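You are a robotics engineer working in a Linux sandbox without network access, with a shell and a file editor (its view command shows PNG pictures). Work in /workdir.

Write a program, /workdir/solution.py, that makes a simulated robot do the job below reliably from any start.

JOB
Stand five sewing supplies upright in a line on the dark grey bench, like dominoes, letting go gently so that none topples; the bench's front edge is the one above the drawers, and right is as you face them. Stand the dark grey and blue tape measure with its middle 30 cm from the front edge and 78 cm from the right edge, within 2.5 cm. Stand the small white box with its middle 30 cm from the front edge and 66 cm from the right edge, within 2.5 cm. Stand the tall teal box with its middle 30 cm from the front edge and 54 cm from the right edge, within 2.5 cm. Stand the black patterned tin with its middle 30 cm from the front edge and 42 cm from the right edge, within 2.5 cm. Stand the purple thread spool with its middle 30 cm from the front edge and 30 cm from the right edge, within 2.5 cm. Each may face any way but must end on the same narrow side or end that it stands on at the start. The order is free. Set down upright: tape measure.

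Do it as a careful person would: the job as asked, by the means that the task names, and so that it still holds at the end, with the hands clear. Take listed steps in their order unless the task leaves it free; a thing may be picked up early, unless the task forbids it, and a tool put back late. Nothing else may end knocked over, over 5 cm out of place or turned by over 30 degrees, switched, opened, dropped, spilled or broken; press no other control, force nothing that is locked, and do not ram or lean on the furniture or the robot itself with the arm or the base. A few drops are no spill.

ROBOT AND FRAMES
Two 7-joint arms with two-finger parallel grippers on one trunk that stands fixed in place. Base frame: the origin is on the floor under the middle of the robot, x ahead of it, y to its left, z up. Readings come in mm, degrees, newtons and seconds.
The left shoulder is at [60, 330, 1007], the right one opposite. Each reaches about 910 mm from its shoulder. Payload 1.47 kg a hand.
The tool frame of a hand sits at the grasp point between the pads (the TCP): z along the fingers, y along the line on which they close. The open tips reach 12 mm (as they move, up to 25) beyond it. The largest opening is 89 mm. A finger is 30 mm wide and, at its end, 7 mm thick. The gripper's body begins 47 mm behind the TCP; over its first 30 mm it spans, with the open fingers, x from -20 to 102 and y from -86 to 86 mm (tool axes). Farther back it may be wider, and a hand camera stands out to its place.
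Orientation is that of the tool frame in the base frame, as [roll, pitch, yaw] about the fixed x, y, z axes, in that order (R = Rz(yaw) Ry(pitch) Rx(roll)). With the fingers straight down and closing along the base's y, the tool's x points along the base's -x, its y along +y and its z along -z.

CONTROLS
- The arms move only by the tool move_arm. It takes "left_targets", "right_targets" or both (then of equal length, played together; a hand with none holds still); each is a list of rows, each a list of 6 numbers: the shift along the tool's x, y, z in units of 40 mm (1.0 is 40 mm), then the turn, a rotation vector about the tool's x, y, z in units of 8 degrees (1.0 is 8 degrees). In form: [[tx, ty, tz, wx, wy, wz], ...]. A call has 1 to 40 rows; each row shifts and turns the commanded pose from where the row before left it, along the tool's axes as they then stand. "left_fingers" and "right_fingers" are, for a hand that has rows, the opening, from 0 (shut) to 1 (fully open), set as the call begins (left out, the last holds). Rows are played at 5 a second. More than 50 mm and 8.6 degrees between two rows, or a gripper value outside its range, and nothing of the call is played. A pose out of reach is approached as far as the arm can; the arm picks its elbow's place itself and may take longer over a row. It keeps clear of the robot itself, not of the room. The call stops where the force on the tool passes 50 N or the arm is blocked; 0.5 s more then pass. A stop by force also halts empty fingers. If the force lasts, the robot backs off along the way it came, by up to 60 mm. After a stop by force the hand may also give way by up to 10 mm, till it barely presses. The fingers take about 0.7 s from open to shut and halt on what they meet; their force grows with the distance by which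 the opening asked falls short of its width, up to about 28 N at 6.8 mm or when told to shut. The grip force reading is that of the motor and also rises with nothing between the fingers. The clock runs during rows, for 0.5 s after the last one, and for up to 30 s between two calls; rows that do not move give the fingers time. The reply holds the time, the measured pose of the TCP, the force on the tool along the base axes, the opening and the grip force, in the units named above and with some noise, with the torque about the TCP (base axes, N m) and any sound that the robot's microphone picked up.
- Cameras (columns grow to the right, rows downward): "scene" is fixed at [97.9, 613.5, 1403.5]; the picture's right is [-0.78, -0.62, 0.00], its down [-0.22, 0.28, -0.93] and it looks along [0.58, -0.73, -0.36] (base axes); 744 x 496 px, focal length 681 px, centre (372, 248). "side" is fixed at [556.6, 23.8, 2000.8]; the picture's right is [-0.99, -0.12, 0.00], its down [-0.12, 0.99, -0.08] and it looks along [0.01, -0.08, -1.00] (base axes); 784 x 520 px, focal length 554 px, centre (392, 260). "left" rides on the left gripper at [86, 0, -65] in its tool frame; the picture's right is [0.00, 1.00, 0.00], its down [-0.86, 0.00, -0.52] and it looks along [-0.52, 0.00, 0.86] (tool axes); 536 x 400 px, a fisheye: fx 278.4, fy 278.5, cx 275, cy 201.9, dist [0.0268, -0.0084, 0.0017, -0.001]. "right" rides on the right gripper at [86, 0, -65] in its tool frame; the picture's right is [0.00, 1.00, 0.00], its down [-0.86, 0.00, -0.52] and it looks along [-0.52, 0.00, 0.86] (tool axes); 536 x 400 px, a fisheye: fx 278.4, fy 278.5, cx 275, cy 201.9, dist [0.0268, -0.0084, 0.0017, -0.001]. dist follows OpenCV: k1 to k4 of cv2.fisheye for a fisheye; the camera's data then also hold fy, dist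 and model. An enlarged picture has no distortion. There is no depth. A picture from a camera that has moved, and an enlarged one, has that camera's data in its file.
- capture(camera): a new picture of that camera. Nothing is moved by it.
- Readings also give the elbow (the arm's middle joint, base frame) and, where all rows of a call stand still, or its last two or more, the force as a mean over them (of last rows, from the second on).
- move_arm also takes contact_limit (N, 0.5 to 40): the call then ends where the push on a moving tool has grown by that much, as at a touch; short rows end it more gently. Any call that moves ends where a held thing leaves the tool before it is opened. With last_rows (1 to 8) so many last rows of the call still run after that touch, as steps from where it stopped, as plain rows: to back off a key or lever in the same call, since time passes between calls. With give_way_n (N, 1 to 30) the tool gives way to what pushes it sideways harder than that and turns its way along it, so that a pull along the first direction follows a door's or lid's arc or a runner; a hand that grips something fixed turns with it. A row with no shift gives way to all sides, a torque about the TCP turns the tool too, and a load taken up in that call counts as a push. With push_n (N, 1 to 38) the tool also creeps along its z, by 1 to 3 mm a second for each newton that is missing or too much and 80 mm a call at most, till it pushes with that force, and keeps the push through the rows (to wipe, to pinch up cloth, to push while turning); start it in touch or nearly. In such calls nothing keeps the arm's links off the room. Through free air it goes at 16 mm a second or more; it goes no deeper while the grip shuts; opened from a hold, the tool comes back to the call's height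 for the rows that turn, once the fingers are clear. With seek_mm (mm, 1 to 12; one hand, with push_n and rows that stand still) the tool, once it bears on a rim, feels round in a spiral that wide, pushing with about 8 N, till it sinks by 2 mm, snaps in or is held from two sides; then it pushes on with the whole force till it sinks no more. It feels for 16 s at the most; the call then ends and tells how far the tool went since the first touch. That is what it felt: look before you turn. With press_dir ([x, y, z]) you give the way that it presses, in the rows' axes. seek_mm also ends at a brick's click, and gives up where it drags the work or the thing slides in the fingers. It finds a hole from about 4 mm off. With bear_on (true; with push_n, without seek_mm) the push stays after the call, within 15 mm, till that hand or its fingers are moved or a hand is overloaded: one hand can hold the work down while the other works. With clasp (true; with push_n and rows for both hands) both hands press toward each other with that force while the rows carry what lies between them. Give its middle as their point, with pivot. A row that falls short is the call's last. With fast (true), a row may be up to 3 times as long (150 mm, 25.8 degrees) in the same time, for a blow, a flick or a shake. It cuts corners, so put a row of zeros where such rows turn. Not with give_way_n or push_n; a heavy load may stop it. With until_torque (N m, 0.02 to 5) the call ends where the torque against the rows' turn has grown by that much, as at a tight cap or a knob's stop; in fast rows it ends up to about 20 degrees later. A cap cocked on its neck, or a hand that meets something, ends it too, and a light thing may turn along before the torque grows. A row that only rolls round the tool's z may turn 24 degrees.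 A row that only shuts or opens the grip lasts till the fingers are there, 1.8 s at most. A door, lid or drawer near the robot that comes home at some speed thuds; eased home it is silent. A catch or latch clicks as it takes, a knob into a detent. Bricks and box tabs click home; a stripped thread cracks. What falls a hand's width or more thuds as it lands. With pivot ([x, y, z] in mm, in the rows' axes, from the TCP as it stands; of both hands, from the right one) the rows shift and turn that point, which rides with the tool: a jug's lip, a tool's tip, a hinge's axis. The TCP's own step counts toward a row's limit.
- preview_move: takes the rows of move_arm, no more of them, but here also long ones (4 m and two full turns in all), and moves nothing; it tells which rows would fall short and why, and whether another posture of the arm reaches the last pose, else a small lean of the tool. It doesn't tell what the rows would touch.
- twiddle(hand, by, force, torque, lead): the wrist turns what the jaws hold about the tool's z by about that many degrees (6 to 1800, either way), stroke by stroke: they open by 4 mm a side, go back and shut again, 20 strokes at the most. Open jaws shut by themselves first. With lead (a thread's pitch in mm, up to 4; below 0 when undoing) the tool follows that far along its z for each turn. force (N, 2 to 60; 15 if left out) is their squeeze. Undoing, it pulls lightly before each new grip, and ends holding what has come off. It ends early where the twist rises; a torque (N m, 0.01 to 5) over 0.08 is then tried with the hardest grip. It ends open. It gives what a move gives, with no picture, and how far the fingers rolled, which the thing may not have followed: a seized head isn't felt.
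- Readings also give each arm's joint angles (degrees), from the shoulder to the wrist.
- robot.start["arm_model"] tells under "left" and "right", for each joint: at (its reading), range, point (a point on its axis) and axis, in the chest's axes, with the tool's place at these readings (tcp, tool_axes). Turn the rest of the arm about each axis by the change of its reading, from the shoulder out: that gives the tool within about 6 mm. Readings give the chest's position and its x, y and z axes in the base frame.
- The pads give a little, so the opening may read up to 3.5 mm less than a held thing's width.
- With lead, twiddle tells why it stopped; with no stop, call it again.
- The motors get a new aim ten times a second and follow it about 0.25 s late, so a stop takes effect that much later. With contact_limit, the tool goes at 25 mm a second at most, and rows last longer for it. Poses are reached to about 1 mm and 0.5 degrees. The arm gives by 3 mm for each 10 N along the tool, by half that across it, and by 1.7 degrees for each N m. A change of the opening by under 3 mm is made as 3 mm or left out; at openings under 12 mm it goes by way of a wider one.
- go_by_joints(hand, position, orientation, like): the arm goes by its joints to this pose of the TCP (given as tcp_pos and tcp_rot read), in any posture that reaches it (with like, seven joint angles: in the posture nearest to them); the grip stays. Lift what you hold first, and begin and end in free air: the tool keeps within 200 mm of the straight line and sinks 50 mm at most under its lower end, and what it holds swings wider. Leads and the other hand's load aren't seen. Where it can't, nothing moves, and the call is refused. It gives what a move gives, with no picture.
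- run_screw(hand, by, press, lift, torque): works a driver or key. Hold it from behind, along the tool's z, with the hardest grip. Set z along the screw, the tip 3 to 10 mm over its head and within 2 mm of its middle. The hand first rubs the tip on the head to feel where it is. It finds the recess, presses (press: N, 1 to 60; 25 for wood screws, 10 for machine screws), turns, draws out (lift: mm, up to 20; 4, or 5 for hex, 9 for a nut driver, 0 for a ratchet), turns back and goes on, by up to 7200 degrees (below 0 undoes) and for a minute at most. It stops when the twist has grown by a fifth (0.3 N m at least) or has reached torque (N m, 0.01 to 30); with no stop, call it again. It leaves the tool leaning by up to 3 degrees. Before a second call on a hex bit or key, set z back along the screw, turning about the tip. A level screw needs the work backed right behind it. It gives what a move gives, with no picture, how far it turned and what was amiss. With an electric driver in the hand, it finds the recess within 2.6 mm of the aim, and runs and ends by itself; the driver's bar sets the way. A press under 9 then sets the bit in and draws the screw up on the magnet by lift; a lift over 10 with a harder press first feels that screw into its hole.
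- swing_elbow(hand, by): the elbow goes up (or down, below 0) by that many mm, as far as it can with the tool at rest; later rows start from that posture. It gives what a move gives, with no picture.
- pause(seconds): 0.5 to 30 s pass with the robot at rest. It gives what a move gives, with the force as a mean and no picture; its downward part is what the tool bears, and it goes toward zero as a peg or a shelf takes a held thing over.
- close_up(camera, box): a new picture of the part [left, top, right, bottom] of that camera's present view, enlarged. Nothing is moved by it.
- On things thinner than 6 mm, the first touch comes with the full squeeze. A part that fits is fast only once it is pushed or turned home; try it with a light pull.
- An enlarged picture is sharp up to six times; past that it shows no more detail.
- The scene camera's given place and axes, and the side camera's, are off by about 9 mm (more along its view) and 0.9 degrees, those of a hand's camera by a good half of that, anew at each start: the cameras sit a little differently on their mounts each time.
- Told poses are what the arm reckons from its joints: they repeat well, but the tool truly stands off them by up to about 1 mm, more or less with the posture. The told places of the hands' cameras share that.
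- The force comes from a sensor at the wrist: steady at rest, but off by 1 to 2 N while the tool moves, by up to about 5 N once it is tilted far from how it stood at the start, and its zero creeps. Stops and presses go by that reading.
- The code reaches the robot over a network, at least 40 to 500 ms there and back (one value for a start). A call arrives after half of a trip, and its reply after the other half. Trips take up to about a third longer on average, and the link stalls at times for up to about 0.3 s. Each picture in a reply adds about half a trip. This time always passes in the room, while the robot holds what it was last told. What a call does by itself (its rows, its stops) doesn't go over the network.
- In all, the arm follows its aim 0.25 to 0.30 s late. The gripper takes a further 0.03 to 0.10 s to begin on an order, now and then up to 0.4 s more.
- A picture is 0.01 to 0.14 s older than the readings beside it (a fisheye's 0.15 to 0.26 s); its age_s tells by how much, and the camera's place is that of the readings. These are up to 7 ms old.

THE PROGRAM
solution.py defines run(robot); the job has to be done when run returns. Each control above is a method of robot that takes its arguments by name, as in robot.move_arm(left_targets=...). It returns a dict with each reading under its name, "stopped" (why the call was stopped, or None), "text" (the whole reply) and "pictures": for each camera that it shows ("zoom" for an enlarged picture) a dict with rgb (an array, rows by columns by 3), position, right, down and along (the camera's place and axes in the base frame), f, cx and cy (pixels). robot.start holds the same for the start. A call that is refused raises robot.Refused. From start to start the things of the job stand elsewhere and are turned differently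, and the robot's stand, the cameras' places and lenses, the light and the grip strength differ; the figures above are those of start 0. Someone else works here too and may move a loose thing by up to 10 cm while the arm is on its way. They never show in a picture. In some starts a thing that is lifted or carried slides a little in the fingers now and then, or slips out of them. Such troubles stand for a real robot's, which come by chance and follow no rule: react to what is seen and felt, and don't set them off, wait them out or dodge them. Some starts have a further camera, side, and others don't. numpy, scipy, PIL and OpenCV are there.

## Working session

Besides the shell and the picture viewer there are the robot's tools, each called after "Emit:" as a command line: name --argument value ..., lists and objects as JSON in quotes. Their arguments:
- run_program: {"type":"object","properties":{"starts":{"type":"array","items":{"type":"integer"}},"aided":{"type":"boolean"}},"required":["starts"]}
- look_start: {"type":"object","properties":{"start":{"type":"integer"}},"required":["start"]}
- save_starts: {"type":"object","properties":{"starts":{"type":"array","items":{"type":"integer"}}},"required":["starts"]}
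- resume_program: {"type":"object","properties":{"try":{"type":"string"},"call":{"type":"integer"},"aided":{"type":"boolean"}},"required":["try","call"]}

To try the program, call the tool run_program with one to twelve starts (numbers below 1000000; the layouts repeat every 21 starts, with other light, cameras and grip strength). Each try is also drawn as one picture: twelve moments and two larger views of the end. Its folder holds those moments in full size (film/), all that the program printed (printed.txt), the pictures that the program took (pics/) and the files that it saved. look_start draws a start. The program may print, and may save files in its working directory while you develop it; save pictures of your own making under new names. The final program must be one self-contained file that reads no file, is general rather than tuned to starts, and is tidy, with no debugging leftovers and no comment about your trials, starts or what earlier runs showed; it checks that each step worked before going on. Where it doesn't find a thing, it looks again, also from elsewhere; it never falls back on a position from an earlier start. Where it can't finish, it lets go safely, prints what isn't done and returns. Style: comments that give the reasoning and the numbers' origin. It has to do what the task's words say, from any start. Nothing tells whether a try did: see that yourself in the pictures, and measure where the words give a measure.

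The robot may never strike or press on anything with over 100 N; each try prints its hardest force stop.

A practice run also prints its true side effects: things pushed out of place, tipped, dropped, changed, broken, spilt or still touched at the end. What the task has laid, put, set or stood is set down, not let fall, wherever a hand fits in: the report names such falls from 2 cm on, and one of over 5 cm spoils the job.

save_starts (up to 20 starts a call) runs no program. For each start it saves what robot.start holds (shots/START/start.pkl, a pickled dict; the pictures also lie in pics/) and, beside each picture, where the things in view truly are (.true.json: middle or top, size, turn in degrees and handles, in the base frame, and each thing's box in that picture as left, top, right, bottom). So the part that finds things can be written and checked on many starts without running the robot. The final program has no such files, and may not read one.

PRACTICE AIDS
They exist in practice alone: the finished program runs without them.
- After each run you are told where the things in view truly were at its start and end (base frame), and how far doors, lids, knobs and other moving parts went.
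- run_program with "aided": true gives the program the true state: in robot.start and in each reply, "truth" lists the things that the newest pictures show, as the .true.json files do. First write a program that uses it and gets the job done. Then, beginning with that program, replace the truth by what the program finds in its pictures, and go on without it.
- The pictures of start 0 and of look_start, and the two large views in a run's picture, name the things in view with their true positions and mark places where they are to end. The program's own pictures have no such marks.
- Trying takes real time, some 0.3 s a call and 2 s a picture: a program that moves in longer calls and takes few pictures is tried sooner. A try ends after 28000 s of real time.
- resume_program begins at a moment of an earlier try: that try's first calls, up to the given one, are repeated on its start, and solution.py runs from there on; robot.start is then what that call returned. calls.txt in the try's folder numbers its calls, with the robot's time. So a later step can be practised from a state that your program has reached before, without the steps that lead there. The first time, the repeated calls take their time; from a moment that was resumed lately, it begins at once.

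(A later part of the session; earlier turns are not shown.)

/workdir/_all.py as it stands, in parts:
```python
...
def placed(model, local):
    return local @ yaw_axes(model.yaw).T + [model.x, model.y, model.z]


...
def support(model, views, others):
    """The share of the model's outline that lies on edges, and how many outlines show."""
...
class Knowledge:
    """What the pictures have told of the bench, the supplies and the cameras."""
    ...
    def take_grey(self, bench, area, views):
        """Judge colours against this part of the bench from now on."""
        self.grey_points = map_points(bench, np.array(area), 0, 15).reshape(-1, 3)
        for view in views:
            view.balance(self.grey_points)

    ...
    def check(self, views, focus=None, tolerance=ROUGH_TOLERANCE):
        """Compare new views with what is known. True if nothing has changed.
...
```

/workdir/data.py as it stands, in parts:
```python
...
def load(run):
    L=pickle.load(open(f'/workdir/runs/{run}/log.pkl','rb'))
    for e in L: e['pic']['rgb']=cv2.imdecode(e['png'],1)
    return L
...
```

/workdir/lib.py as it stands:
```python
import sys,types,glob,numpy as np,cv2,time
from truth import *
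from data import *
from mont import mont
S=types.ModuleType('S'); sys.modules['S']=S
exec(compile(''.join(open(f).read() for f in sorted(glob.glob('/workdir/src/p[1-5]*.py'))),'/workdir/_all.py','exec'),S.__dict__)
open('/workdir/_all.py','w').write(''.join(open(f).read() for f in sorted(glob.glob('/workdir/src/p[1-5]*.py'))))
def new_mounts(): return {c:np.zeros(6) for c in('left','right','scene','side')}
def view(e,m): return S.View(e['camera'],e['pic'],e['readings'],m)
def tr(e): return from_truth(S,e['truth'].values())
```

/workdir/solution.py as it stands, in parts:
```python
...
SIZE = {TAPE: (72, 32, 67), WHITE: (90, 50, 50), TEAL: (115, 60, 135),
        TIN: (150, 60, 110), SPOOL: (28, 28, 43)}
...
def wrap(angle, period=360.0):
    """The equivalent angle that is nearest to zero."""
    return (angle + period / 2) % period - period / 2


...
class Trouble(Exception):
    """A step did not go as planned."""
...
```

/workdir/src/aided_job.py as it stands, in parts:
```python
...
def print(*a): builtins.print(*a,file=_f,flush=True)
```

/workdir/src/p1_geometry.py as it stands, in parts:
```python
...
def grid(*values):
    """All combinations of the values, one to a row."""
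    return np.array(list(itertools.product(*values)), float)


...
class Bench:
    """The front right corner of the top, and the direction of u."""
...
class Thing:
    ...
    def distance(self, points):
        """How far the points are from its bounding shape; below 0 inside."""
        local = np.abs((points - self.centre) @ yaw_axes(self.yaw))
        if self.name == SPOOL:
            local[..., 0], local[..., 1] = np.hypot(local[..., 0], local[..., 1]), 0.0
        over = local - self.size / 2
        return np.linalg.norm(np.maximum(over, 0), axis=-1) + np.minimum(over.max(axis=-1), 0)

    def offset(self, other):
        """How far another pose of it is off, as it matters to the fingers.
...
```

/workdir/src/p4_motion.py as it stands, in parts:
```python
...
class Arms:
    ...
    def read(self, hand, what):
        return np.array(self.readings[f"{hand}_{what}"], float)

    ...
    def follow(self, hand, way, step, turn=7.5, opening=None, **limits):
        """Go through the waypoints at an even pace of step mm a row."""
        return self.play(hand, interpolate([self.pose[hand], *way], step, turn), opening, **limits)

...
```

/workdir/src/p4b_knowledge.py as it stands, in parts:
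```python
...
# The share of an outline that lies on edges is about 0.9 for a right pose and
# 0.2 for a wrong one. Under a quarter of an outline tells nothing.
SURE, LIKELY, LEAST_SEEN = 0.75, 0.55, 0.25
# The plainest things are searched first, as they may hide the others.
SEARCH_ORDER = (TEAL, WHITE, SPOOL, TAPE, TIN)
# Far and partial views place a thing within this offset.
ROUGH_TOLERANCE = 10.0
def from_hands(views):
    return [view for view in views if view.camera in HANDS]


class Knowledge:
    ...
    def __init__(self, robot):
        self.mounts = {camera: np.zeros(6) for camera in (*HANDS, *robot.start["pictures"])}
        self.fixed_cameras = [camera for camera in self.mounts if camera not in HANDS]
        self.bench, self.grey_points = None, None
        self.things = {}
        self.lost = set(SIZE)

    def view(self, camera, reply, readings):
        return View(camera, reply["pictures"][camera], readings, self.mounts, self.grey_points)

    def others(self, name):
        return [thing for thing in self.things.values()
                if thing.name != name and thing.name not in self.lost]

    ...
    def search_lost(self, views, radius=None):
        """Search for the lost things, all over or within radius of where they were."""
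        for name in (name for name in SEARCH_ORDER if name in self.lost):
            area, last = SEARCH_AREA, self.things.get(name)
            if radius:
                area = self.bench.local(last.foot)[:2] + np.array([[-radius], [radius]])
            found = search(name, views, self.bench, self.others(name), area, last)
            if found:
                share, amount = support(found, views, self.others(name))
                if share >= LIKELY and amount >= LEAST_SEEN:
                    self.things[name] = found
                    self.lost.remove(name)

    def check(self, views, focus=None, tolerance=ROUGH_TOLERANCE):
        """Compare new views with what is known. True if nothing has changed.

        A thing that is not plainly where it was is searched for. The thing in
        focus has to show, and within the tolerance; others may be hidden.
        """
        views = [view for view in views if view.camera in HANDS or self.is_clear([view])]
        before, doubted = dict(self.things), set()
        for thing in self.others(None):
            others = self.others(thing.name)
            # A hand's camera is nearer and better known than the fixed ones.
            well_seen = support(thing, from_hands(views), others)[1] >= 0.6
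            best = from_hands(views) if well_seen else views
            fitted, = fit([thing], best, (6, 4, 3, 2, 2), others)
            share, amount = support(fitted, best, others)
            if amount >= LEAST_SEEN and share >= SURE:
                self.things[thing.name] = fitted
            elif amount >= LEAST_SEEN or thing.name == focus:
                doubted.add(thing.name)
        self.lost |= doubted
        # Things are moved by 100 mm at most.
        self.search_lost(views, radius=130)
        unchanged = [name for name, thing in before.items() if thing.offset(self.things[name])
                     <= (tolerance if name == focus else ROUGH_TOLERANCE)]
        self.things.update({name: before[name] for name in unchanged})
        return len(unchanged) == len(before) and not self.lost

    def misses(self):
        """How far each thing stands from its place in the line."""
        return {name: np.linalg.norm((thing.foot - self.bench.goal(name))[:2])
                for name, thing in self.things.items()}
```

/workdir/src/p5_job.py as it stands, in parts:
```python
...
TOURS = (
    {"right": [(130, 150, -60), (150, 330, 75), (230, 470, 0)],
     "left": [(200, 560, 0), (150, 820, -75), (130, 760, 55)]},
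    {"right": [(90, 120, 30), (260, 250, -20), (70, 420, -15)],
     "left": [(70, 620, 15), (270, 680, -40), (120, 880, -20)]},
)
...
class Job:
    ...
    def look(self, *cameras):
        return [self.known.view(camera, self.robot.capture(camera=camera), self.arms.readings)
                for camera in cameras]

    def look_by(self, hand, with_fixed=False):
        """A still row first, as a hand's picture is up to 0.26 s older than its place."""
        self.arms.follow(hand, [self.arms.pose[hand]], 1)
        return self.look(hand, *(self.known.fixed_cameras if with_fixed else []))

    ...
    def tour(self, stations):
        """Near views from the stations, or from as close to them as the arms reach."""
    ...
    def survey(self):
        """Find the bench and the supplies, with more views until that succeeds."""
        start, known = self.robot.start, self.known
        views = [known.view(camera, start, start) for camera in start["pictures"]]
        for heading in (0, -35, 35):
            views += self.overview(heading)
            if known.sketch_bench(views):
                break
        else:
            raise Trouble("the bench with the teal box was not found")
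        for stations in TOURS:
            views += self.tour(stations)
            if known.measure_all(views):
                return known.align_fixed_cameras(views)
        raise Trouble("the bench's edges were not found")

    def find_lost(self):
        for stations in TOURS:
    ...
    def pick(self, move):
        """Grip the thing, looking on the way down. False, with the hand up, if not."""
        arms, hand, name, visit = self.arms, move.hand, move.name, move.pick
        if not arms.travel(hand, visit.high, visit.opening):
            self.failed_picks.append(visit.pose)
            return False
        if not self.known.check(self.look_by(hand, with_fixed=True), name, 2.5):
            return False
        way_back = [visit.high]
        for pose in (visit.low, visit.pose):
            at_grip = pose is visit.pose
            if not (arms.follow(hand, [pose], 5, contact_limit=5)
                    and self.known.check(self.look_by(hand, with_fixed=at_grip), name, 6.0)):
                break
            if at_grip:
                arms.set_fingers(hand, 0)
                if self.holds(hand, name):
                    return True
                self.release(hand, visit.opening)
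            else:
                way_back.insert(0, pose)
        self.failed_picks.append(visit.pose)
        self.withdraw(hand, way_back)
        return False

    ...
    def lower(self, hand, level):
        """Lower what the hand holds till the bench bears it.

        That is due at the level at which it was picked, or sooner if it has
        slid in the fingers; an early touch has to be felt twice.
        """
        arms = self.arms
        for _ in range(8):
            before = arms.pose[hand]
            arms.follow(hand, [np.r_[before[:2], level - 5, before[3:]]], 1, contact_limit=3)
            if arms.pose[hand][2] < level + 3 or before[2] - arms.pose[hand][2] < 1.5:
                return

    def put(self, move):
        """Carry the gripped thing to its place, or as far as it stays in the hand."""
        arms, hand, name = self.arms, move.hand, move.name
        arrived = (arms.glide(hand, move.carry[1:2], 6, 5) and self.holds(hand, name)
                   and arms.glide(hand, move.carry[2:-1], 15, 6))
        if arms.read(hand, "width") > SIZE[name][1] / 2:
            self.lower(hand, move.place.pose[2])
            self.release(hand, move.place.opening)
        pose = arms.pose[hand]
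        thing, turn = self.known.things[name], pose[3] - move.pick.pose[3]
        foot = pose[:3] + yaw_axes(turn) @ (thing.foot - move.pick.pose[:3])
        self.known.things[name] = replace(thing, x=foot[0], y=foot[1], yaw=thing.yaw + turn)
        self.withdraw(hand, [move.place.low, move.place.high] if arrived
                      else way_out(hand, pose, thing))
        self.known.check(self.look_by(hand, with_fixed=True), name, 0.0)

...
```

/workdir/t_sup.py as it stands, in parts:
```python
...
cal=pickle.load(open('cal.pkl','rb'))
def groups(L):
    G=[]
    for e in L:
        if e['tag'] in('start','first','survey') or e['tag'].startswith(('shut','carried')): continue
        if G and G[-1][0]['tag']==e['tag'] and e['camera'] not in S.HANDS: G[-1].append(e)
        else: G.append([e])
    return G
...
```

```bash
cd /workdir; python - <<'E'
p='/workdir/src/p5_job.py'; s=open(p).read()
old=s[s.index("        arms = self.arms\n        for _ in range(8):"):s.index("    def put(self, move):")]
s=s.replace(old,'''        touched = np.inf
        for _ in range(8):
            pose = self.arms.pose[hand]
            self.arms.follow(hand, [np.r_[pose[:2], level - 5, pose[3:]]], 1, contact_limit=3)
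            height = self.arms.pose[hand][2]
            if height < level + 3 or height > touched - 1.5:
                return
            touched = height

''')
open(p,'w').write(s)
E
cat > t_chk.py <<'E'
"replay the aided logs through Knowledge.check; modes: same | moved ; option noside"
from t_sup import *
import collections
mode=sys.argv[1]; noside='noside' in sys.argv
class R: start={'pictures':{'scene':0,'side':0}}
rng=np.random.default_rng(int(sys.argv[2])); C=collections.Counter(); T=[]
for r in RUNS:
    L=load(r); m,b=cal[r]; bench=S.Bench(*b)
    K=S.Knowledge(R); K.mounts=m; K.bench=bench; K.take_grey(bench,[[20,100],[420,900]],[])
    for g in groups(L):
        if g[0]['tag']=='end': continue
        tag,focus=g[0]['tag'].split(':')
        _,th=tr(g[-1]); th={n:S.replace(t,z=bench.z) for n,t in th.items()}
        V=[K.view(e['camera'],{'pictures':{e['camera']:e['pic']}},e['readings']) for e in g if not(noside and e['camera']=='side')]
        K.things={n:S.replace(t,x=t.x+rng.normal(0,.7),y=t.y+rng.normal(0,.7),yaw=t.yaw+rng.normal(0,.3)) for n,t in th.items()}; K.lost=set()
        tol={'high':2.5,'away':0}.get(tag,6.)
        if mode!='same':
            n=focus if mode=='moved' else rng.choice([x for x in th if x!=focus]); t=th[n]
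            for _ in range(100):
                d=rng.uniform(12,100); an=rng.uniform(0,6.28); w=S.replace(t,x=t.x+d*np.cos(an),y=t.y+d*np.sin(an),yaw=t.yaw+rng.normal(0,15))
                P=S.placed(w,S.grid(np.linspace(-.5,.5,7),[-.5,0,.5],[.2])*w.size)
                if all(o.distance(P).min()>3 for o in th.values() if o.name!=n): break
            K.things[n]=w
        else: n=None
        t0=time.time(); ok=K.check(V,focus,tol); T.append(time.time()-t0)
        errs={x:th[x].offset(K.things[x]) for x in th if x not in K.lost}
        bad={x:round(e,1) for x,e in errs.items() if e>5}
        res='lost' if K.lost else 'bad' if bad else 'good'
        if mode=='same' and tag!='away' and not ok and res=='good': res='changed'
        if n and K.things[n] is w and not K.lost: res='unnoticed'
        C[tag,res]+=1
        if res!='good' and (mode!='other' or tag=='high' or res=='bad'): print(r,g[0]['tag'],res,'moved',n,round(d) if n else '',K.lost,bad or {x:round(e,1) for x,e in errs.items()})
print(sorted(C.items()),'t',np.percentile(T,[50,90,100]).round(2))
E
(python t_chk.py same 0 > o1.txt; python t_chk.py other 0 > o3.txt) & python t_chk.py moved 0 > o2.txt; wait; cat o1.txt o2.txt o3.txt | sed 's/np.float64//g'
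```

```text
008_start13 down:teal box lost moved None  {'black tin'} {'tape measure': (0.4), 'white box': (0.5), 'teal box': (0.9), 'thread spool': (0.7)}
008_start19 high:thread spool changed moved None  set() {'tape measure': (1.0), 'white box': (0.7), 'teal box': (0.9), 'black tin': (1.3), 'thread spool': (1.3)}
008_start7 away:black tin lost moved None  {'black tin'} {'tape measure': (0.7), 'white box': (1.1), 'teal box': (1.2), 'thread spool': (1.8)}
[(('away', 'good'), 50), (('away', 'lost'), 1), (('down', 'good'), 50), (('down', 'lost'), 1), (('high', 'changed'), 1), (('high', 'good'), 50), (('low', 'good'), 51)] t [0.05 0.2  0.34]
008_start13 down:teal box lost moved teal box 45 {'black tin'} {'tape measure': (1.1), 'white box': (0.9), 'teal box': (0.8), 'thread spool': (0.4)}
008_start13 away:black tin lost moved black tin 73 {'black tin'} {'tape measure': (0.9), 'white box': (1.6), 'teal box': (1.2), 'thread spool': (0.4)}
008_start5 down:black tin lost moved black tin 56 {'teal box'} {'tape measure': (0.8), 'white box': (0.7), 'black tin': (2.7), 'thread spool': (0.9)}
008_start7 down:white box lost moved white box 65 {'tape measure'} {'white box': (0.7), 'teal box': (0.4), 'black tin': (0.5), 'thread spool': (1.3)}
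008_start7 low:black tin unnoticed moved black tin 12 set() {'black tin': (5.6)}
[(('away', 'good'), 50), (('away', 'lost'), 1), (('down', 'good'), 48), (('down', 'lost'), 3), (('high', 'good'), 51), (('low', 'good'), 50), (('low', 'unnoticed'), 1)] t [0.31 0.55 0.91]
007_start9 low:teal box bad moved black tin 66 set() {'black tin': (5.0)}
007_start9 away:teal box bad moved white box 74 set() {'white box': (65.3)}
007_start9 away:thread spool bad moved black tin 38 set() {'teal box': (29.6)}
008_start13 away:thread spool bad moved black tin 45 set() {'black tin': (7.0)}
008_start13 down:teal box bad moved thread spool 86 set() {'black tin': (117.9)}
008_start16 high:white box bad moved black tin 85 set() {'black tin': (5.6)}
008_start16 away:white box bad moved teal box 51 set() {'teal box': (9.0)}
008_start16 away:black tin bad moved teal box 34 set() {'teal box': (90.4)}
008_start16 high:teal box bad moved thread spool 19 set() {'thread spool': (6.8)}
008_start16 away:teal box bad moved black tin 26 set() {'black tin': (6.7)}
008_start16 away:thread spool bad moved black tin 53 set() {'teal box': (24.9)}
008_start17 high:tape measure bad moved black tin 21 set() {'black tin': (5.2)}
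008_start4 high:thread spool unnoticed moved white box 15 set() {'white box': (11.4)}
008_start5 down:tape measure bad moved white box 14 set() {'white box': (24.9)}
[(('away', 'bad'), 7), (('away', 'good'), 26), (('away', 'lost'), 5), (('away', 'unnoticed'), 13), (('down', 'bad'), 2), (('down', 'good'), 12), (('down', 'lost'), 5), (('down', 'unnoticed'), 32), (('high', 'bad'), 3), (('high', 'good'), 47), (('high', 'unnoticed'), 1), (('low', 'bad'), 1), (('low', 'good'), 22), (('low', 'lost'), 4), (('low', 'unnoticed'), 24)] t [0.19 0.53 1.07]
```

```bash
cd /workdir; python - <<'E'
p='/workdir/src/p4b_knowledge.py'; s=open(p).read()
s=s.replace('''# 0.2 for a wrong one. Under a quarter of an outline tells nothing.
SURE, LIKELY, LEAST_SEEN = 0.75, 0.55, 0.25
''','''# 0.2 for a wrong one.
SURE, LIKELY = 0.75, 0.55
# Under this much of an outline tells nothing, and a new place needs more.
LEAST_SEEN, WELL_SEEN = 0.35, 0.6
''')
s=s.replace('''        self.lost = set(SIZE)

    def view''','''        self.lost = set(SIZE)
        # Things that were missed once although they had not moved.
        self.hard_to_see = set()

    def view''')
s=s.replace('''            if found:
                share, amount = support(found, views, self.others(name))
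                if share >= LIKELY and amount >= LEAST_SEEN:
                    self.things[name] = found
                    self.lost.remove(name)
''','''            if found is None:
                continue
            share, amount = support(found, views, self.others(name))
            stayed = last is not None and last.offset(found) < 2 * ROUGH_TOLERANCE
            if (share >= LIKELY and amount >= LEAST_SEEN if stayed or not radius
                    else share >= SURE and amount >= WELL_SEEN):
                self.things[name] = found
                self.lost.remove(name)
''')
s=s.replace("[1] >= 0.6\n","[1] >= WELL_SEEN\n")
s=s.replace('''        self.search_lost(views, radius=130)
''','''        self.search_lost(views, radius=130)
        self.lost -= self.hard_to_see - {focus}
''')
open(p,'w').write(s)
p='/workdir/src/p5_job.py'; s=open(p).read()
s=s.replace('''        for stations in TOURS:
            views = self.tour(stations)
            self.known.search_lost(views)
            if not self.known.lost:
                return self.known.check(views)
        raise Trouble(f"not seen standing anywhere: {', '.join(sorted(self.known.lost))}")
''','''        """Look all over the bench again, from other sides if need be."""
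        known, views = self.known, []
        last = [known.things[name] for name in known.lost & set(known.things)]
        for stations in TOURS:
            views += self.tour(stations)
            known.search_lost(views)
            if not known.lost:
                known.hard_to_see |= {thing.name for thing in last if thing.offset(
                    known.things[thing.name]) <= ROUGH_TOLERANCE}
                return
        raise Trouble(f"not seen standing anywhere: {', '.join(sorted(known.lost))}")
''')
s=s.replace('''        if not self.known.check(self.look_by(hand, with_fixed=True), name, 2.5):
            return False
''','''        if not self.known.check(self.look_by(hand, with_fixed=True), name, 2.5):
            if self.known.lost:
                self.failed_picks.append(visit.pose)
            return False
''')
open(p,'w').write(s)
E
cat > src/p0_doc.py <<'E'
"""Stand five sewing supplies upright in a line on the bench.

The bench's edges and the supplies are found by fitting their known shapes to
pictures from several sides. Then one supply after another is gripped across
its thickness, carried just above the bench, lowered till the bench bears it
and let go. Fresh pictures are compared with what is known before each grip and
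after each release, and the plan is made anew whenever something has changed.
"""

E
cat > src/dev_tail.py <<'E'


# ======================= DEV ONLY
import builtins,pickle,time as _time,traceback
_f=open('out.txt','w'); _LOG=[]; _TAG=['start']
def _p(*a): builtins.print(*a,file=_f,flush=True)
def _th(K):
    return ' '.join(f"{n[:3]}({t.x:.0f},{t.y:.0f},{t.yaw:.0f})" for n,t in K.things.items())
class _Proxy:
    def __init__(s,robot,noside):
        s._r=robot; s.Refused=robot.Refused; s.start=dict(robot.start); s.last=robot.start
        s.start['pictures']={c:p for c,p in robot.start['pictures'].items() if not(noside and c=='side')}
        for c,p in robot.start['pictures'].items(): s._rec(c,p)
    def _rec(s,c,p):
        _LOG.append(dict(tag=_TAG[0],camera=c,pic={k:v for k,v in p.items() if k!='rgb'},png=cv2.imencode('.png',p['rgb'])[1],readings={k:v for k,v in s.last.items() if k not in('pictures','text','truth')}))
    def capture(s,camera):
        r=s._r.capture(camera=camera); s._rec(camera,r['pictures'][camera]); return r
    def move_arm(s,**k):
        try: r=s.last=s._r.move_arm(**k)
        except s.Refused as e: _p('   REFUSED',e); raise
        h='left' if 'left_targets' in k else 'right'
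        if r['stopped'] or 'out of reach' in r['text']:
            _p(f"   stop t={r['time']} {h} tcp={r[h+'_tcp_pos']} w={r[h+'_width']} F={r[h+'_force']} lim={k.get('contact_limit')}",(r['stopped'] or 'OUT OF REACH')[:110])
        return r
    def __getattr__(s,n): return getattr(s._r,n)
def _wrap(cls,name,before=None,after=None):
    f=getattr(cls,name)
    def g(self,*a,**k):
        t=_time.process_time(); c=before(self,*a,**k) if before else None
        r=f(self,*a,**k)
        if after: after(self,r,c,_time.process_time()-t,*a,**k)
        return r
    setattr(cls,name,g)
def _state(K): return dict(mounts={c:m.copy() for c,m in K.mounts.items()},bench=K.bench and tuple(map(float,(K.bench.x,K.bench.y,K.bench.z,K.bench.yaw))),things={n:(t.x,t.y,t.z,t.yaw) for n,t in K.things.items()},lost=set(K.lost),fixed=list(K.fixed_cameras))
def _chk0(K,views,focus=None,tolerance=None):
    for e in _LOG[-len(views):]: e['check']=dict(_state(K),focus=focus,tolerance=tolerance,n=len(views))
    return dict(K.things)
def _chk1(K,r,old,dt,views,focus=None,tolerance=None):
    ch=' '.join(f"{n[:3]} by {np.linalg.norm(old[n].foot-t.foot):.1f}mm {wrap(t.yaw-old[n].yaw,180):.0f}deg" for n,t in K.things.items() if t is not old[n])
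    su=' '.join(n[:3]+'%.2f/%.1f'%support(t,views,K.others(n)) for n,t in K.things.items())
    _p(f"  check#{len(_LOG)-len(views)} {focus} tol={tolerance} ok={r} {'CHANGED ' if ch and tolerance!=0 else ''}{ch} {'LOST '+str(K.lost) if K.lost else ''} [{su}] {dt:.1f}s")
_wrap(Knowledge,'check',_chk0,_chk1)
_wrap(Knowledge,'sketch_bench',None,lambda K,r,c,dt,v:_p('sketch',r,K.bench,_th(K),f'{dt:.1f}s'))
_wrap(Knowledge,'measure_all',None,lambda K,r,c,dt,v:_p('measure',r,_state(K)['bench'],'%.2f'%support(K.bench,from_hands(v),K.others(None))[0],_th(K),K.lost,' '.join('%.2f'%support(t,from_hands(v),K.others(n))[0] for n,t in K.things.items()),f'{dt:.1f}s'))
_wrap(Knowledge,'align_fixed_cameras',None,lambda K,r,c,dt,v:_p('fixed',K.fixed_cameras,{c:m.round(1).tolist() for c,m in K.mounts.items()}))
_wrap(Job,'tour',lambda J,s:_TAG.__setitem__(0,'survey'))
_wrap(Job,'overview',lambda J,*a:_TAG.__setitem__(0,'first' if J.known.lost else 'end'))
_wrap(Job,'find_lost',lambda J:_p('FIND_LOST',J.known.lost),lambda J,r,c,dt:_p('found',_th(J.known)))
_wrap(Job,'prepare',None,lambda J,r,c,dt,m:r or _p('  refused plan',m.name,m.hand,m.pick.pose.round(),m.place.pose.round()))
_wrap(Job,'choose',None,lambda J,m,c,dt,n:_p(f"{m.name} {m.hand} t={J.arms.readings['time']} pick {m.pick.pose.round()} place {m.place.pose.round()} cost {m.cost:.0f} vias {len(m.carry)-4} lift {m.carry[1][2]-m.carry[0][2]:.0f} {dt:.1f}s"))
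_wrap(Job,'pick',lambda J,m:_TAG.__setitem__(0,'pick:'+m.name),lambda J,r,c,dt,m:_p('  pick',r,'width',J.arms.read(m.hand,'width')))
_wrap(Job,'put',lambda J,m:_TAG.__setitem__(0,'away:'+m.name),lambda J,r,c,dt,m:_p('  put: miss %.1f'%J.known.misses()[m.name],_th(J.known)))
_run=run
def run(robot):
    noside=NOSIDE(robot)
    if noside: _p('NO SIDE CAMERA')
    try: _run(_Proxy(robot,noside))
    except Exception: _p(traceback.format_exc()); raise
    finally: pickle.dump(_LOG,open('log.pkl','wb'))
NOSIDE=lambda robot: int(abs(robot.start['left_tcp_pos'][0])*10)%2==0
E
cat > build.sh <<'E'
#!/bin/bash
# build.sh dev|final
cd /workdir; export LC_ALL=C
cat src/p[0-5]*.py > solution.py
[ "$1" = dev ] && cat src/dev_tail.py >> solution.py
python -m py_compile solution.py && wc -l solution.py
E
chmod +x build.sh; ./build.sh dev; python t_chk.py same 1 | sed 's/np.float64//g'
```

```text
1490 solution.py
008_start13 down:teal box lost moved None  {'black tin'} {'tape measure': (0.4), 'white box': (0.1), 'teal box': (0.3), 'thread spool': (0.5)}
008_start2 down:black tin lost moved None  {'black tin'} {'tape measure': (0.5), 'white box': (0.3), 'teal box': (0.8), 'thread spool': (0.5)}
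008_start7 away:black tin lost moved None  {'black tin'} {'tape measure': (1.7), 'white box': (0.3), 'teal box': (1.0), 'thread spool': (1.9)}
[(('away', 'good'), 50), (('away', 'lost'), 1), (('down', 'good'), 49), (('down', 'lost'), 2), (('high', 'good'), 51), (('low', 'good'), 51)] t [0.05 0.21 0.37]
```

Emit:
run_program --starts '[105,106,107,108,109,110,111,112,113,114,115,116]'

```text
start 105: the program ran to its end; ended at 254 s after 148 calls; force stops 0; side effects: none; picture: runs/010_start105/film.png
truly, at the start (base frame, mm): tape measure middle [660.0, 230.0, 978.0], turned 0.0 degrees; bench top top [960.0, 90.0, 945.0], turned -90.0 degrees; chalk box middle [667.0, 84.0, 970.0], turned 0.0 degrees; pin box middle [620.0, -30.0, 1012.0], turned -90.0 degrees; button tin middle [620.0, -170.0, 1000.0], turned -90.0 degrees; thread spool middle [792.0, -400.0, 966.0], turned -108.0 degrees
truly, at the end (base frame, mm): tape measure middle [786.0, 230.0, 978.0], turned 0.0 degrees; bench top top [960.0, 90.0, 945.0], turned -90.0 degrees; chalk box middle [787.0, 110.0, 970.0], turned 90.0 degrees; pin box middle [786.0, -10.0, 1012.0], turned -90.0 degrees; button tin middle [787.0, -130.0, 1000.0], turned -180.0 degrees; thread spool middle [784.0, -250.0, 966.0], turned -111.0 degrees
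truly, parts that move: right bench drawer slides from 0 (shut) to 340 (open) mm: 0 at the start, 0 to 0 on the way, 0 at the end; knurled clamp knob turns from 0 (shut) to 1584 (open) degrees: 0 at the start, 0 to 0 on the way, 0 at the end; clamp bracket slides from -2 (shut) to 0 (open) mm: 0 at the start, 0 to 0 on the way, 0 at the end
All five stand in line; off by (mm): teal box 1, white box 1, thread spool 1, tape measure 1, black tin 2

start 106: the program ran to its end; ended at 274 s after 168 calls; force stops 0; side effects: none; picture: runs/010_start106/film.png
truly, at the start (base frame, mm): tape measure middle [710.0, 280.0, 978.0], turned 0.0 degrees; bench top top [1010.0, 140.0, 945.0], turned -90.0 degrees; chalk box middle [727.0, 154.0, 970.0], turned 0.0 degrees; pin box middle [690.0, 46.0, 1012.0], turned -90.0 degrees; button tin middle [670.0, -120.0, 1000.0], turned -90.0 degrees; thread spool middle [828.0, -397.0, 966.0], turned -94.0 degrees
truly, at the end (base frame, mm): tape measure middle [836.0, 280.0, 978.0], turned 0.0 degrees; bench top top [1010.0, 140.0, 945.0], turned -90.0 degrees; chalk box middle [836.0, 161.0, 970.0], turned 90.0 degrees; pin box middle [835.0, 40.0, 1012.0], turned -90.0 degrees; button tin middle [831.0, -78.0, 1000.0], turned -179.0 degrees; thread spool middle [835.0, -200.0, 966.0], turned -88.0 degrees
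truly, parts that move: right bench drawer slides from 0 (shut) to 340 (open) mm: 0 at the start, 0 to 0 on the way, 0 at the end; left bench drawer slides from 0 (shut) to 340 (open) mm: 0 at the start, 0 to 0 on the way, 0 at the end; knurled clamp knob turns from 0 (shut) to 1584 (open) degrees: 0 at the start, 0 to 0 on the way, 0 at the end; clamp bracket slides from -2 (shut) to 0 (open) mm: 0 at the start, 0 to 0 on the way, 0 at the end; clamp washer slides from 0 (shut) to 6 (open) mm: 0 at the start, 0 to 0 on the way, 0 at the end
All five stand in line; off by (mm): teal box 1, white box 1, thread spool 1, tape measure 1, black tin 4

start 107: the program ran to its end; ended at 272 s after 149 calls; force stops 0; side effects: none; picture: runs/010_start107/film.png
truly, at the start (base frame, mm): tape measure middle [710.0, 230.0, 978.0], turned 0.0 degrees; bench top top [1010.0, 90.0, 945.0], turned -90.0 degrees; chalk box middle [689.0, 126.0, 970.0], turned 0.0 degrees; pin box middle [658.0, -18.0, 1012.0], turned -90.0 degrees; button tin middle [670.0, -170.0, 1000.0], turned -90.0 degrees; thread spool middle [796.0, -408.0, 966.0], turned -36.0 degrees
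truly, at the end (base frame, mm): tape measure middle [836.0, 231.0, 978.0], turned 0.0 degrees; bench top top [1010.0, 90.0, 945.0], turned -90.0 degrees; chalk box middle [835.0, 112.0, 970.0], turned 90.0 degrees; pin box middle [836.0, -9.0, 1012.0], turned -90.0 degrees; button tin middle [835.0, -128.0, 1000.0], turned -180.0 degrees; thread spool middle [835.0, -248.0, 966.0], turned -38.0 degrees
truly, parts that move: right bench drawer slides from 0 (shut) to 340 (open) mm: 0 at the start, 0 to 0 on the way, 0 at the end; left bench drawer slides from 0 (shut) to 340 (open) mm: 0 at the start, 0 to 0 on the way, 0 at the end; knurled clamp knob turns from 0 (shut) to 1584 (open) degrees: 0 at the start, 0 to 0 on the way, 0 at the end; clamp bracket slides from -2 (shut) to 0 (open) mm: 0 at the start, 0 to 0 on the way, 0 at the end
All five stand in line; off by (mm): teal box 0, white box 2, thread spool 1, tape measure 1, black tin 1

start 108: the program ran to its end; ended at 270 s after 183 calls; force stops 0; side effects: none; picture: runs/010_start108/film.png
truly, at the start (base frame, mm): tape measure middle [610.0, 280.0, 978.0], turned 0.0 degrees; bench top top [910.0, 140.0, 945.0], turned -90.0 degrees; chalk box middle [625.0, 132.0, 970.0], turned 0.0 degrees; pin box middle [583.0, 26.0, 1012.0], turned -90.0 degrees; button tin middle [570.0, -120.0, 1000.0], turned -90.0 degrees; thread spool middle [810.0, -234.0, 966.0], turned 151.0 degrees
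truly, at the end (base frame, mm): tape measure middle [737.0, 282.0, 978.0], turned 0.0 degrees; bench top top [910.0, 140.0, 945.0], turned -90.0 degrees; chalk box middle [736.0, 161.0, 970.0], turned 90.0 degrees; pin box middle [737.0, 42.0, 1012.0], turned -90.0 degrees; button tin middle [736.0, -78.0, 1000.0], turned 180.0 degrees; thread spool middle [735.0, -197.0, 966.0], turned 106.0 degrees; hex key middle [750.0, 400.0, 947.0], turned -80.0 degrees
truly, parts that move: right bench drawer slides from 0 (shut) to 340 (open) mm: 0 at the start, 0 to 0 on the way, 0 at the end; knurled clamp knob turns from 0 (shut) to 1584 (open) degrees: 0 at the start, 0 to 0 on the way, 0 at the end; clamp washer slides from 0 (shut) to 6 (open) mm: 0 at the start, 0 to 0 on the way, 0 at the end; clamp bracket slides from -2 (shut) to 0 (open) mm: 0 at the start, 0 to 0 on the way, 0 at the end; left bench drawer slides from 0 (shut) to 340 (open) mm: 0 at the start, 0 to 0 on the way, 0 at the end; slower key slides from 0 (shut) to 2 (open) mm: -0 at the start, -0 to -0 on the way, -0 at the end; right hand grip turns from -30 (shut) to 30 (open) degrees: 0 at the start, 0 to 0 on the way, 0 at the end
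All five stand in line; off by (mm): teal box 1, white box 1, thread spool 1, tape measure 1, black tin 4

start 109: the program ran to its end; ended at 252 s after 149 calls; force stops 0; side effects: none; picture: runs/010_start109/film.png
truly, at the start (base frame, mm): tape measure middle [610.0, 330.0, 978.0], turned 0.0 degrees; bench top top [910.0, 190.0, 945.0], turned -90.0 degrees; chalk box middle [592.0, 206.0, 970.0], turned 0.0 degrees; pin box middle [533.0, 87.0, 1012.0], turned -90.0 degrees; button tin middle [570.0, -70.0, 1000.0], turned -90.0 degrees; thread spool middle [496.0, -8.0, 966.0], turned -91.0 degrees
truly, at the end (base frame, mm): tape measure middle [737.0, 332.0, 978.0], turned 0.0 degrees; bench top top [910.0, 190.0, 945.0], turned -90.0 degrees; chalk box middle [736.0, 211.0, 970.0], turned 89.0 degrees; pin box middle [737.0, 89.0, 1012.0], turned -91.0 degrees; button tin middle [737.0, -30.0, 1000.0], turned 180.0 degrees; thread spool middle [736.0, -149.0, 966.0], turned -127.0 degrees; hex key middle [750.0, 450.0, 947.0], turned -80.0 degrees
truly, parts that move: right bench drawer slides from 0 (shut) to 340 (open) mm: 0 at the start, 0 to 0 on the way, 0 at the end; knurled clamp knob turns from 0 (shut) to 1584 (open) degrees: 0 at the start, 0 to 0 on the way, 0 at the end; left bench drawer slides from 0 (shut) to 340 (open) mm: 0 at the start, 0 to 0 on the way, 0 at the end; clamp bracket slides from -2 (shut) to 0 (open) mm: 0 at the start, 0 to 0 on the way, 0 at the end; clamp washer slides from 0 (shut) to 6 (open) mm: 0 at the start, 0 to 0 on the way, 0 at the end
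All five stand in line; off by (mm): teal box 3, white box 1, thread spool 0, tape measure 1, black tin 3

start 110: the program ran to its end; ended at 271 s after 159 calls; force stops 0; side effects: none; picture: runs/010_start110/film.png
truly, at the start (base frame, mm): tape measure middle [610.0, 330.0, 978.0], turned 0.0 degrees; bench top top [910.0, 190.0, 945.0], turned -90.0 degrees; chalk box middle [618.0, 159.0, 970.0], turned 0.0 degrees; pin box middle [567.0, 48.0, 1012.0], turned -90.0 degrees; button tin middle [570.0, -70.0, 1000.0], turned -90.0 degrees; thread spool middle [491.0, -146.0, 966.0], turned -41.0 degrees; right bench drawer middle [625.0, -94.0, 847.0], slid to 0.0 (shut 0.0, open 340.0)
truly, at the end (base frame, mm): tape measure middle [737.0, 330.0, 978.0], turned 0.0 degrees; bench top top [910.0, 190.0, 945.0], turned -90.0 degrees; chalk box middle [737.0, 209.0, 970.0], turned 90.0 degrees; pin box middle [737.0, 89.0, 1012.0], turned -90.0 degrees; button tin middle [733.0, -29.0, 1000.0], turned -180.0 degrees; thread spool middle [735.0, -150.0, 966.0], turned -49.0 degrees; hex key middle [750.0, 450.0, 947.0], turned -80.0 degrees
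truly, parts that move: right bench drawer slides from 0 (shut) to 340 (open) mm: 0 at the start, 0 to 0 on the way, 0 at the end; knurled clamp knob turns from 0 (shut) to 1584 (open) degrees: 0 at the start, 0 to 0 on the way, 0 at the end; left bench drawer slides from 0 (shut) to 340 (open) mm: 0 at the start, 0 to 0 on the way, 0 at the end; clamp bracket slides from -2 (shut) to 0 (open) mm: 0 at the start, 0 to 0 on the way, 0 at the end; clamp washer slides from 0 (shut) to 6 (open) mm: 0 at the start, 0 to 0 on the way, 0 at the end
All five stand in line; off by (mm): teal box 2, white box 2, thread spool 1, tape measure 2, black tin 2

start 111: the program ran to its end; ended at 303 s after 207 calls; force stops 0; side effects: none; picture: runs/010_start111/film.png
truly, at the start (base frame, mm): tape measure middle [660.0, 280.0, 978.0], turned 0.0 degrees; bench top top [960.0, 140.0, 945.0], turned -90.0 degrees; chalk box middle [674.0, 150.0, 970.0], turned 0.0 degrees; pin box middle [634.0, 46.0, 1012.0], turned -90.0 degrees; button tin middle [620.0, -120.0, 1000.0], turned -90.0 degrees; thread spool middle [733.0, -353.0, 966.0], turned 47.0 degrees; right bench drawer middle [675.0, -144.0, 847.0], slid to 0.0 (shut 0.0, open 340.0)
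truly, at the end (base frame, mm): tape measure middle [773.0, 281.0, 978.0], turned 0.0 degrees; bench top top [960.0, 140.0, 945.0], turned -90.0 degrees; chalk box middle [788.0, 162.0, 970.0], turned 90.0 degrees; pin box middle [786.0, 44.0, 1012.0], turned -90.0 degrees; button tin middle [785.0, -79.0, 1000.0], turned -180.0 degrees; thread spool middle [786.0, -197.0, 966.0], turned 31.0 degrees
truly, parts that move: right bench drawer slides from 0 (shut) to 340 (open) mm: 0 at the start, 0 to 0 on the way, 0 at the end; left bench drawer slides from 0 (shut) to 340 (open) mm: 0 at the start, 0 to 0 on the way, 0 at the end; knurled clamp knob turns from 0 (shut) to 1584 (open) degrees: 0 at the start, 0 to 0 on the way, 0 at the end; clamp bracket slides from -2 (shut) to 0 (open) mm: 0 at the start, 0 to 0 on the way, 0 at the end; clamp washer slides from 0 (shut) to 6 (open) mm: 0 at the start, 0 to 0 on the way, 0 at the end
All five stand in line; off by (mm): teal box 3, white box 2, thread spool 2, tape measure 9, black tin 1

start 112: the program ran to its end; ended at 269 s after 191 calls; force stops 0; side effects: none; picture: runs/010_start112/film.png
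truly, at the start (base frame, mm): tape measure middle [610.0, 230.0, 978.0], turned 0.0 degrees; bench top top [910.0, 90.0, 945.0], turned -90.0 degrees; chalk box middle [594.0, 152.0, 970.0], turned 0.0 degrees; pin box middle [544.0, -9.0, 1012.0], turned -90.0 degrees; button tin middle [570.0, -170.0, 1000.0], turned -90.0 degrees; thread spool middle [575.0, -510.0, 966.0], turned -157.0 degrees
truly, at the end (base frame, mm): tape measure middle [738.0, 233.0, 978.0], turned 0.0 degrees; bench top top [910.0, 90.0, 945.0], turned -90.0 degrees; chalk box middle [738.0, 113.0, 970.0], turned 90.0 degrees; pin box middle [738.0, -9.0, 1012.0], turned -90.0 degrees; button tin middle [737.0, -128.0, 1000.0], turned -180.0 degrees; thread spool middle [737.0, -247.0, 966.0], turned -161.0 degrees; hex key middle [750.0, 350.0, 947.0], turned -80.0 degrees
truly, parts that move: right bench drawer slides from 0 (shut) to 340 (open) mm: 0 at the start, 0 to 0 on the way, 0 at the end; knurled clamp knob turns from 0 (shut) to 1584 (open) degrees: 0 at the start, 0 to 0 on the way, 0 at the end; clamp bracket slides from -2 (shut) to 0 (open) mm: 0 at the start, 0 to 0 on the way, 0 at the end; left bench drawer slides from 0 (shut) to 340 (open) mm: 0 at the start, 0 to 0 on the way, 0 at the end; clamp washer slides from 0 (shut) to 6 (open) mm: 0 at the start, 0 to 0 on the way, 0 at the end
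All five stand in line; off by (mm): teal box 3, white box 1, thread spool 1, tape measure 1, black tin 3

start 113: the program ran to its end; ended at 335 s after 196 calls; force stops 0; side effects: none; picture: runs/010_start113/film.png
truly, at the start (base frame, mm): tape measure middle [610.0, 280.0, 978.0], turned 0.0 degrees; bench top top [910.0, 140.0, 945.0], turned -90.0 degrees; chalk box middle [593.0, 161.0, 970.0], turned 0.0 degrees; pin box middle [575.0, 72.0, 1012.0], turned -90.0 degrees; button tin middle [570.0, -120.0, 1000.0], turned -90.0 degrees; thread spool middle [518.0, -328.0, 966.0], turned -21.0 degrees; right bench drawer middle [625.0, -144.0, 847.0], slid to 0.0 (shut 0.0, open 340.0)
truly, at the end (base frame, mm): tape measure middle [737.0, 281.0, 978.0], turned 0.0 degrees; bench top top [910.0, 140.0, 945.0], turned -90.0 degrees; chalk box middle [736.0, 161.0, 970.0], turned 90.0 degrees; pin box middle [736.0, 40.0, 1012.0], turned -90.0 degrees; button tin middle [735.0, -80.0, 1000.0], turned -180.0 degrees; thread spool middle [735.0, -200.0, 966.0], turned -25.0 degrees; hex key middle [750.0, 400.0, 947.0], turned -80.0 degrees
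truly, parts that move: right bench drawer slides from 0 (shut) to 340 (open) mm: 0 at the start, 0 to 0 on the way, 0 at the end; knurled clamp knob turns from 0 (shut) to 1584 (open) degrees: 0 at the start, 0 to 0 on the way, 0 at the end; clamp bracket slides from -2 (shut) to 0 (open) mm: 0 at the start, 0 to 0 on the way, 0 at the end; left bench drawer slides from 0 (shut) to 340 (open) mm: 0 at the start, 0 to 0 on the way, 0 at the end
All five stand in line; off by (mm): teal box 1, white box 0, thread spool 1, tape measure 1, black tin 1

start 114: the program ran to its end; ended at 237 s after 147 calls; force stops 0; side effects: none; picture: runs/010_start114/film.png
truly, at the start (base frame, mm): tape measure middle [700.0, -233.0, 978.0], turned -45.0 degrees; bench top top [813.0, -544.0, 945.0], turned -135.0 degrees; chalk box middle [622.0, -297.0, 970.0], turned -45.0 degrees; pin box middle [518.0, -350.0, 1012.0], turned -135.0 degrees; button tin middle [389.0, -488.0, 1000.0], turned -135.0 degrees; thread spool middle [262.0, -507.0, 966.0], turned -1.0 degrees
truly, at the end (base frame, mm): tape measure middle [790.0, -321.0, 978.0], turned -45.0 degrees; bench top top [813.0, -544.0, 945.0], turned -135.0 degrees; chalk box middle [706.0, -406.0, 970.0], turned -145.0 degrees; pin box middle [620.0, -491.0, 1012.0], turned -135.0 degrees; button tin middle [537.0, -578.0, 1000.0], turned 135.0 degrees; thread spool middle [453.0, -661.0, 966.0], turned 96.0 degrees
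truly, parts that move: right bench drawer slides from 0 (shut) to 340 (open) mm: 0 at the start, 0 to 0 on the way, 0 at the end; knurled clamp knob turns from 0 (shut) to 1584 (open) degrees: 0 at the start, 0 to 0 on the way, 0 at the end; clamp bracket slides from -2 (shut) to 0 (open) mm: 0 at the start, 0 to 0 on the way, 0 at the end; left bench drawer slides from 0 (shut) to 340 (open) mm: 0 at the start, 0 to 0 on the way, 0 at the end
All five stand in line; off by (mm): teal box 0, white box 1, thread spool 3, tape measure 1, black tin 3

start 115: the program ran to its end; ended at 256 s after 149 calls; force stops 0; side effects: none; picture: runs/010_start115/film.png
truly, at the start (base frame, mm): tape measure middle [610.0, 280.0, 978.0], turned 0.0 degrees; bench top top [910.0, 140.0, 945.0], turned -90.0 degrees; chalk box middle [599.0, 190.0, 970.0], turned 0.0 degrees; pin box middle [553.0, 88.0, 1012.0], turned -90.0 degrees; button tin middle [570.0, -120.0, 1000.0], turned -90.0 degrees; thread spool middle [657.0, -442.0, 966.0], turned -55.0 degrees; right bench drawer middle [625.0, -144.0, 847.0], slid to 0.0 (shut 0.0, open 340.0)
truly, at the end (base frame, mm): tape measure middle [739.0, 281.0, 978.0], turned 0.0 degrees; bench top top [910.0, 140.0, 945.0], turned -90.0 degrees; chalk box middle [739.0, 161.0, 970.0], turned 80.0 degrees; pin box middle [737.0, 42.0, 1012.0], turned -90.0 degrees; button tin middle [729.0, -79.0, 1000.0], turned -180.0 degrees; thread spool middle [735.0, -200.0, 966.0], turned -58.0 degrees; hex key middle [750.0, 400.0, 947.0], turned -80.0 degrees
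truly, parts that move: right bench drawer slides from 0 (shut) to 340 (open) mm: 0 at the start, 0 to 0 on the way, 0 at the end; knurled clamp knob turns from 0 (shut) to 1584 (open) degrees: 0 at the start, 0 to 0 on the way, 0 at the end; clamp bracket slides from -2 (shut) to 0 (open) mm: 0 at the start, 0 to 0 on the way, 0 at the end; left bench drawer slides from 0 (shut) to 340 (open) mm: 0 at the start, 0 to 0 on the way, 0 at the end; clamp washer slides from 0 (shut) to 6 (open) mm: 0 at the start, 0 to 0 on the way, 0 at the end
All five stand in line; off by (mm): teal box 2, white box 3, thread spool 1, tape measure 2, black tin 2

start 116: the program ran to its end; ended at 317 s after 191 calls; force stops 0; side effects: none; picture: runs/010_start116/film.png
truly, at the start (base frame, mm): tape measure middle [660.0, 280.0, 978.0], turned 0.0 degrees; bench top top [960.0, 140.0, 945.0], turned -90.0 degrees; chalk box middle [638.0, 162.0, 970.0], turned 0.0 degrees; pin box middle [604.0, 52.0, 1012.0], turned -90.0 degrees; button tin middle [620.0, -120.0, 1000.0], turned -90.0 degrees; thread spool middle [542.0, -461.0, 966.0], turned 169.0 degrees
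truly, at the end (base frame, mm): tape measure middle [788.0, 281.0, 978.0], turned 0.0 degrees; bench top top [960.0, 140.0, 945.0], turned -90.0 degrees; chalk box middle [787.0, 160.0, 970.0], turned 90.0 degrees; pin box middle [785.0, 39.0, 1012.0], turned -90.0 degrees; button tin middle [787.0, -80.0, 1000.0], turned 180.0 degrees; thread spool middle [785.0, -199.0, 966.0], turned 171.0 degrees
truly, parts that move: right bench drawer slides from 0 (shut) to 340 (open) mm: 0 at the start, 0 to 0 on the way, 0 at the end; knurled clamp knob turns from 0 (shut) to 1584 (open) degrees: 0 at the start, 0 to 0 on the way, 0 at the end; left bench drawer slides from 0 (shut) to 340 (open) mm: 0 at the start, 0 to 0 on the way, 0 at the end; clamp bracket slides from -2 (shut) to 0 (open) mm: 0 at the start, 0 to 0 on the way, 0 at the end; clamp washer slides from 0 (shut) to 6 (open) mm: 0 at the start, 0 to 0 on the way, 0 at the end
All five stand in line; off by (mm): teal box 1, white box 1, thread spool 1, tape measure 2, black tin 3
```

```bash
cd /workdir; cp solution.py v1_dev.py
cat > brief.sh <<'E'
#!/bin/bash
for d in "$@"; do echo "== $d $(grep -c . $d/out.txt)"; grep -E "NO SIDE|CHANGED|LOST|found|refused|REFUSED|OUT OF|pick False|Traceback|Error|lim=None|lim=5|miss [0-9][0-9]|sketch False|measure False|lift [2-9]|lift 1[0-9][0-9]" $d/out.txt | cut -c1-230; done
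E
chmod +x brief.sh; ./brief.sh runs/010_*
```

```text
== runs/010_start105 45
NO SIDE CAMERA
== runs/010_start106 44
== runs/010_start107 46
NO SIDE CAMERA
== runs/010_start108 51
  check#37 thread spool tol=6.0 ok=False CHANGED thr by 98.7mm -7deg  [tea1.00/0.1 whi0.00/0.0 thr1.00/2.0 tap0.00/0.0 bla0.00/0.0] 0.1s
  pick False width 51.8
  check#38 black tin tol=2.5 ok=False CHANGED bla by 3.2mm 2deg  [tea1.00/1.8 whi1.00/3.0 thr0.99/5.2 tap0.97/2.8 bla0.85/2.1] 0.4s
  pick False width 83.9
== runs/010_start109 45
NO SIDE CAMERA
== runs/010_start110 50
NO SIDE CAMERA
  check#36 thread spool tol=6.0 ok=False CHANGED thr by 76.3mm 10deg  [tea1.00/0.4 whi0.00/0.0 thr1.00/2.0 tap0.00/0.0 bla0.90/0.2] 0.1s
  pick False width 51.5
== runs/010_start111 52
  check#37 thread spool tol=6.0 ok=False  LOST {'thread spool'} [tea0.00/0.0 whi0.00/0.0 thr0.00/2.0 tap0.00/0.0 bla1.00/0.2] 0.1s
  pick False width 52.0
FIND_LOST {'thread spool'}
found tea(634,46,0) whi(788,162,180) thr(661,-403,1) tap(776,281,-0) bla(620,-119,89)
== runs/010_start112 54
   stop t=217.9 right tcp=[723.4, -8.6, 1069.8] w=59.9 F=[0.2, 0.1, -1.4] lim=None OUT OF REACH
  put: miss 13.3 tea(724,-9,180) whi(738,111,179) thr(736,-248,-1) tap(738,231,-0) bla(740,-129,-0)
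  refused plan teal box right [ 724.   -9. 1057.   -0.   30.] [ 737.   -9. 1057.   -0.   30.]
== runs/010_start113 58
NO SIDE CAMERA
  check#13 tape measure tol=2.5 ok=False  LOST {'thread spool'} [tea1.00/1.5 whi1.00/3.2 thr0.50/2.0 tap0.97/4.7 bla0.98/1.0] 0.1s
  pick False width 56.1
FIND_LOST {'thread spool'}
found tea(575,72,-0) whi(593,160,90) thr(517,-329,7) tap(610,280,0) bla(571,-120,90)
  refused plan tape measure left [610. 280. 987.   0.  25.] [736. 280. 987.  -0.  25.]
  check#36 black tin tol=2.5 ok=False CHANGED bla by 1.9mm 0deg  [tea1.00/1.3 whi1.00/2.0 thr0.74/4.0 tap0.92/1.8 bla0.88/2.0] 0.3s
  pick False width 84.0
  check#47 thread spool tol=6.0 ok=False CHANGED thr by 82.9mm -8deg  [tea0.00/0.0 whi0.00/0.0 thr1.00/2.0 tap0.00/0.0 bla0.00/0.0] 0.1s
  pick False width 51.5
== runs/010_start114 45
NO SIDE CAMERA
== runs/010_start115 46
NO SIDE CAMERA
== runs/010_start116 53
  put: miss 10.3 tea(605,52,0) whi(787,160,180) thr(776,-200,-0) tap(788,281,0) bla(620,-120,90)
```

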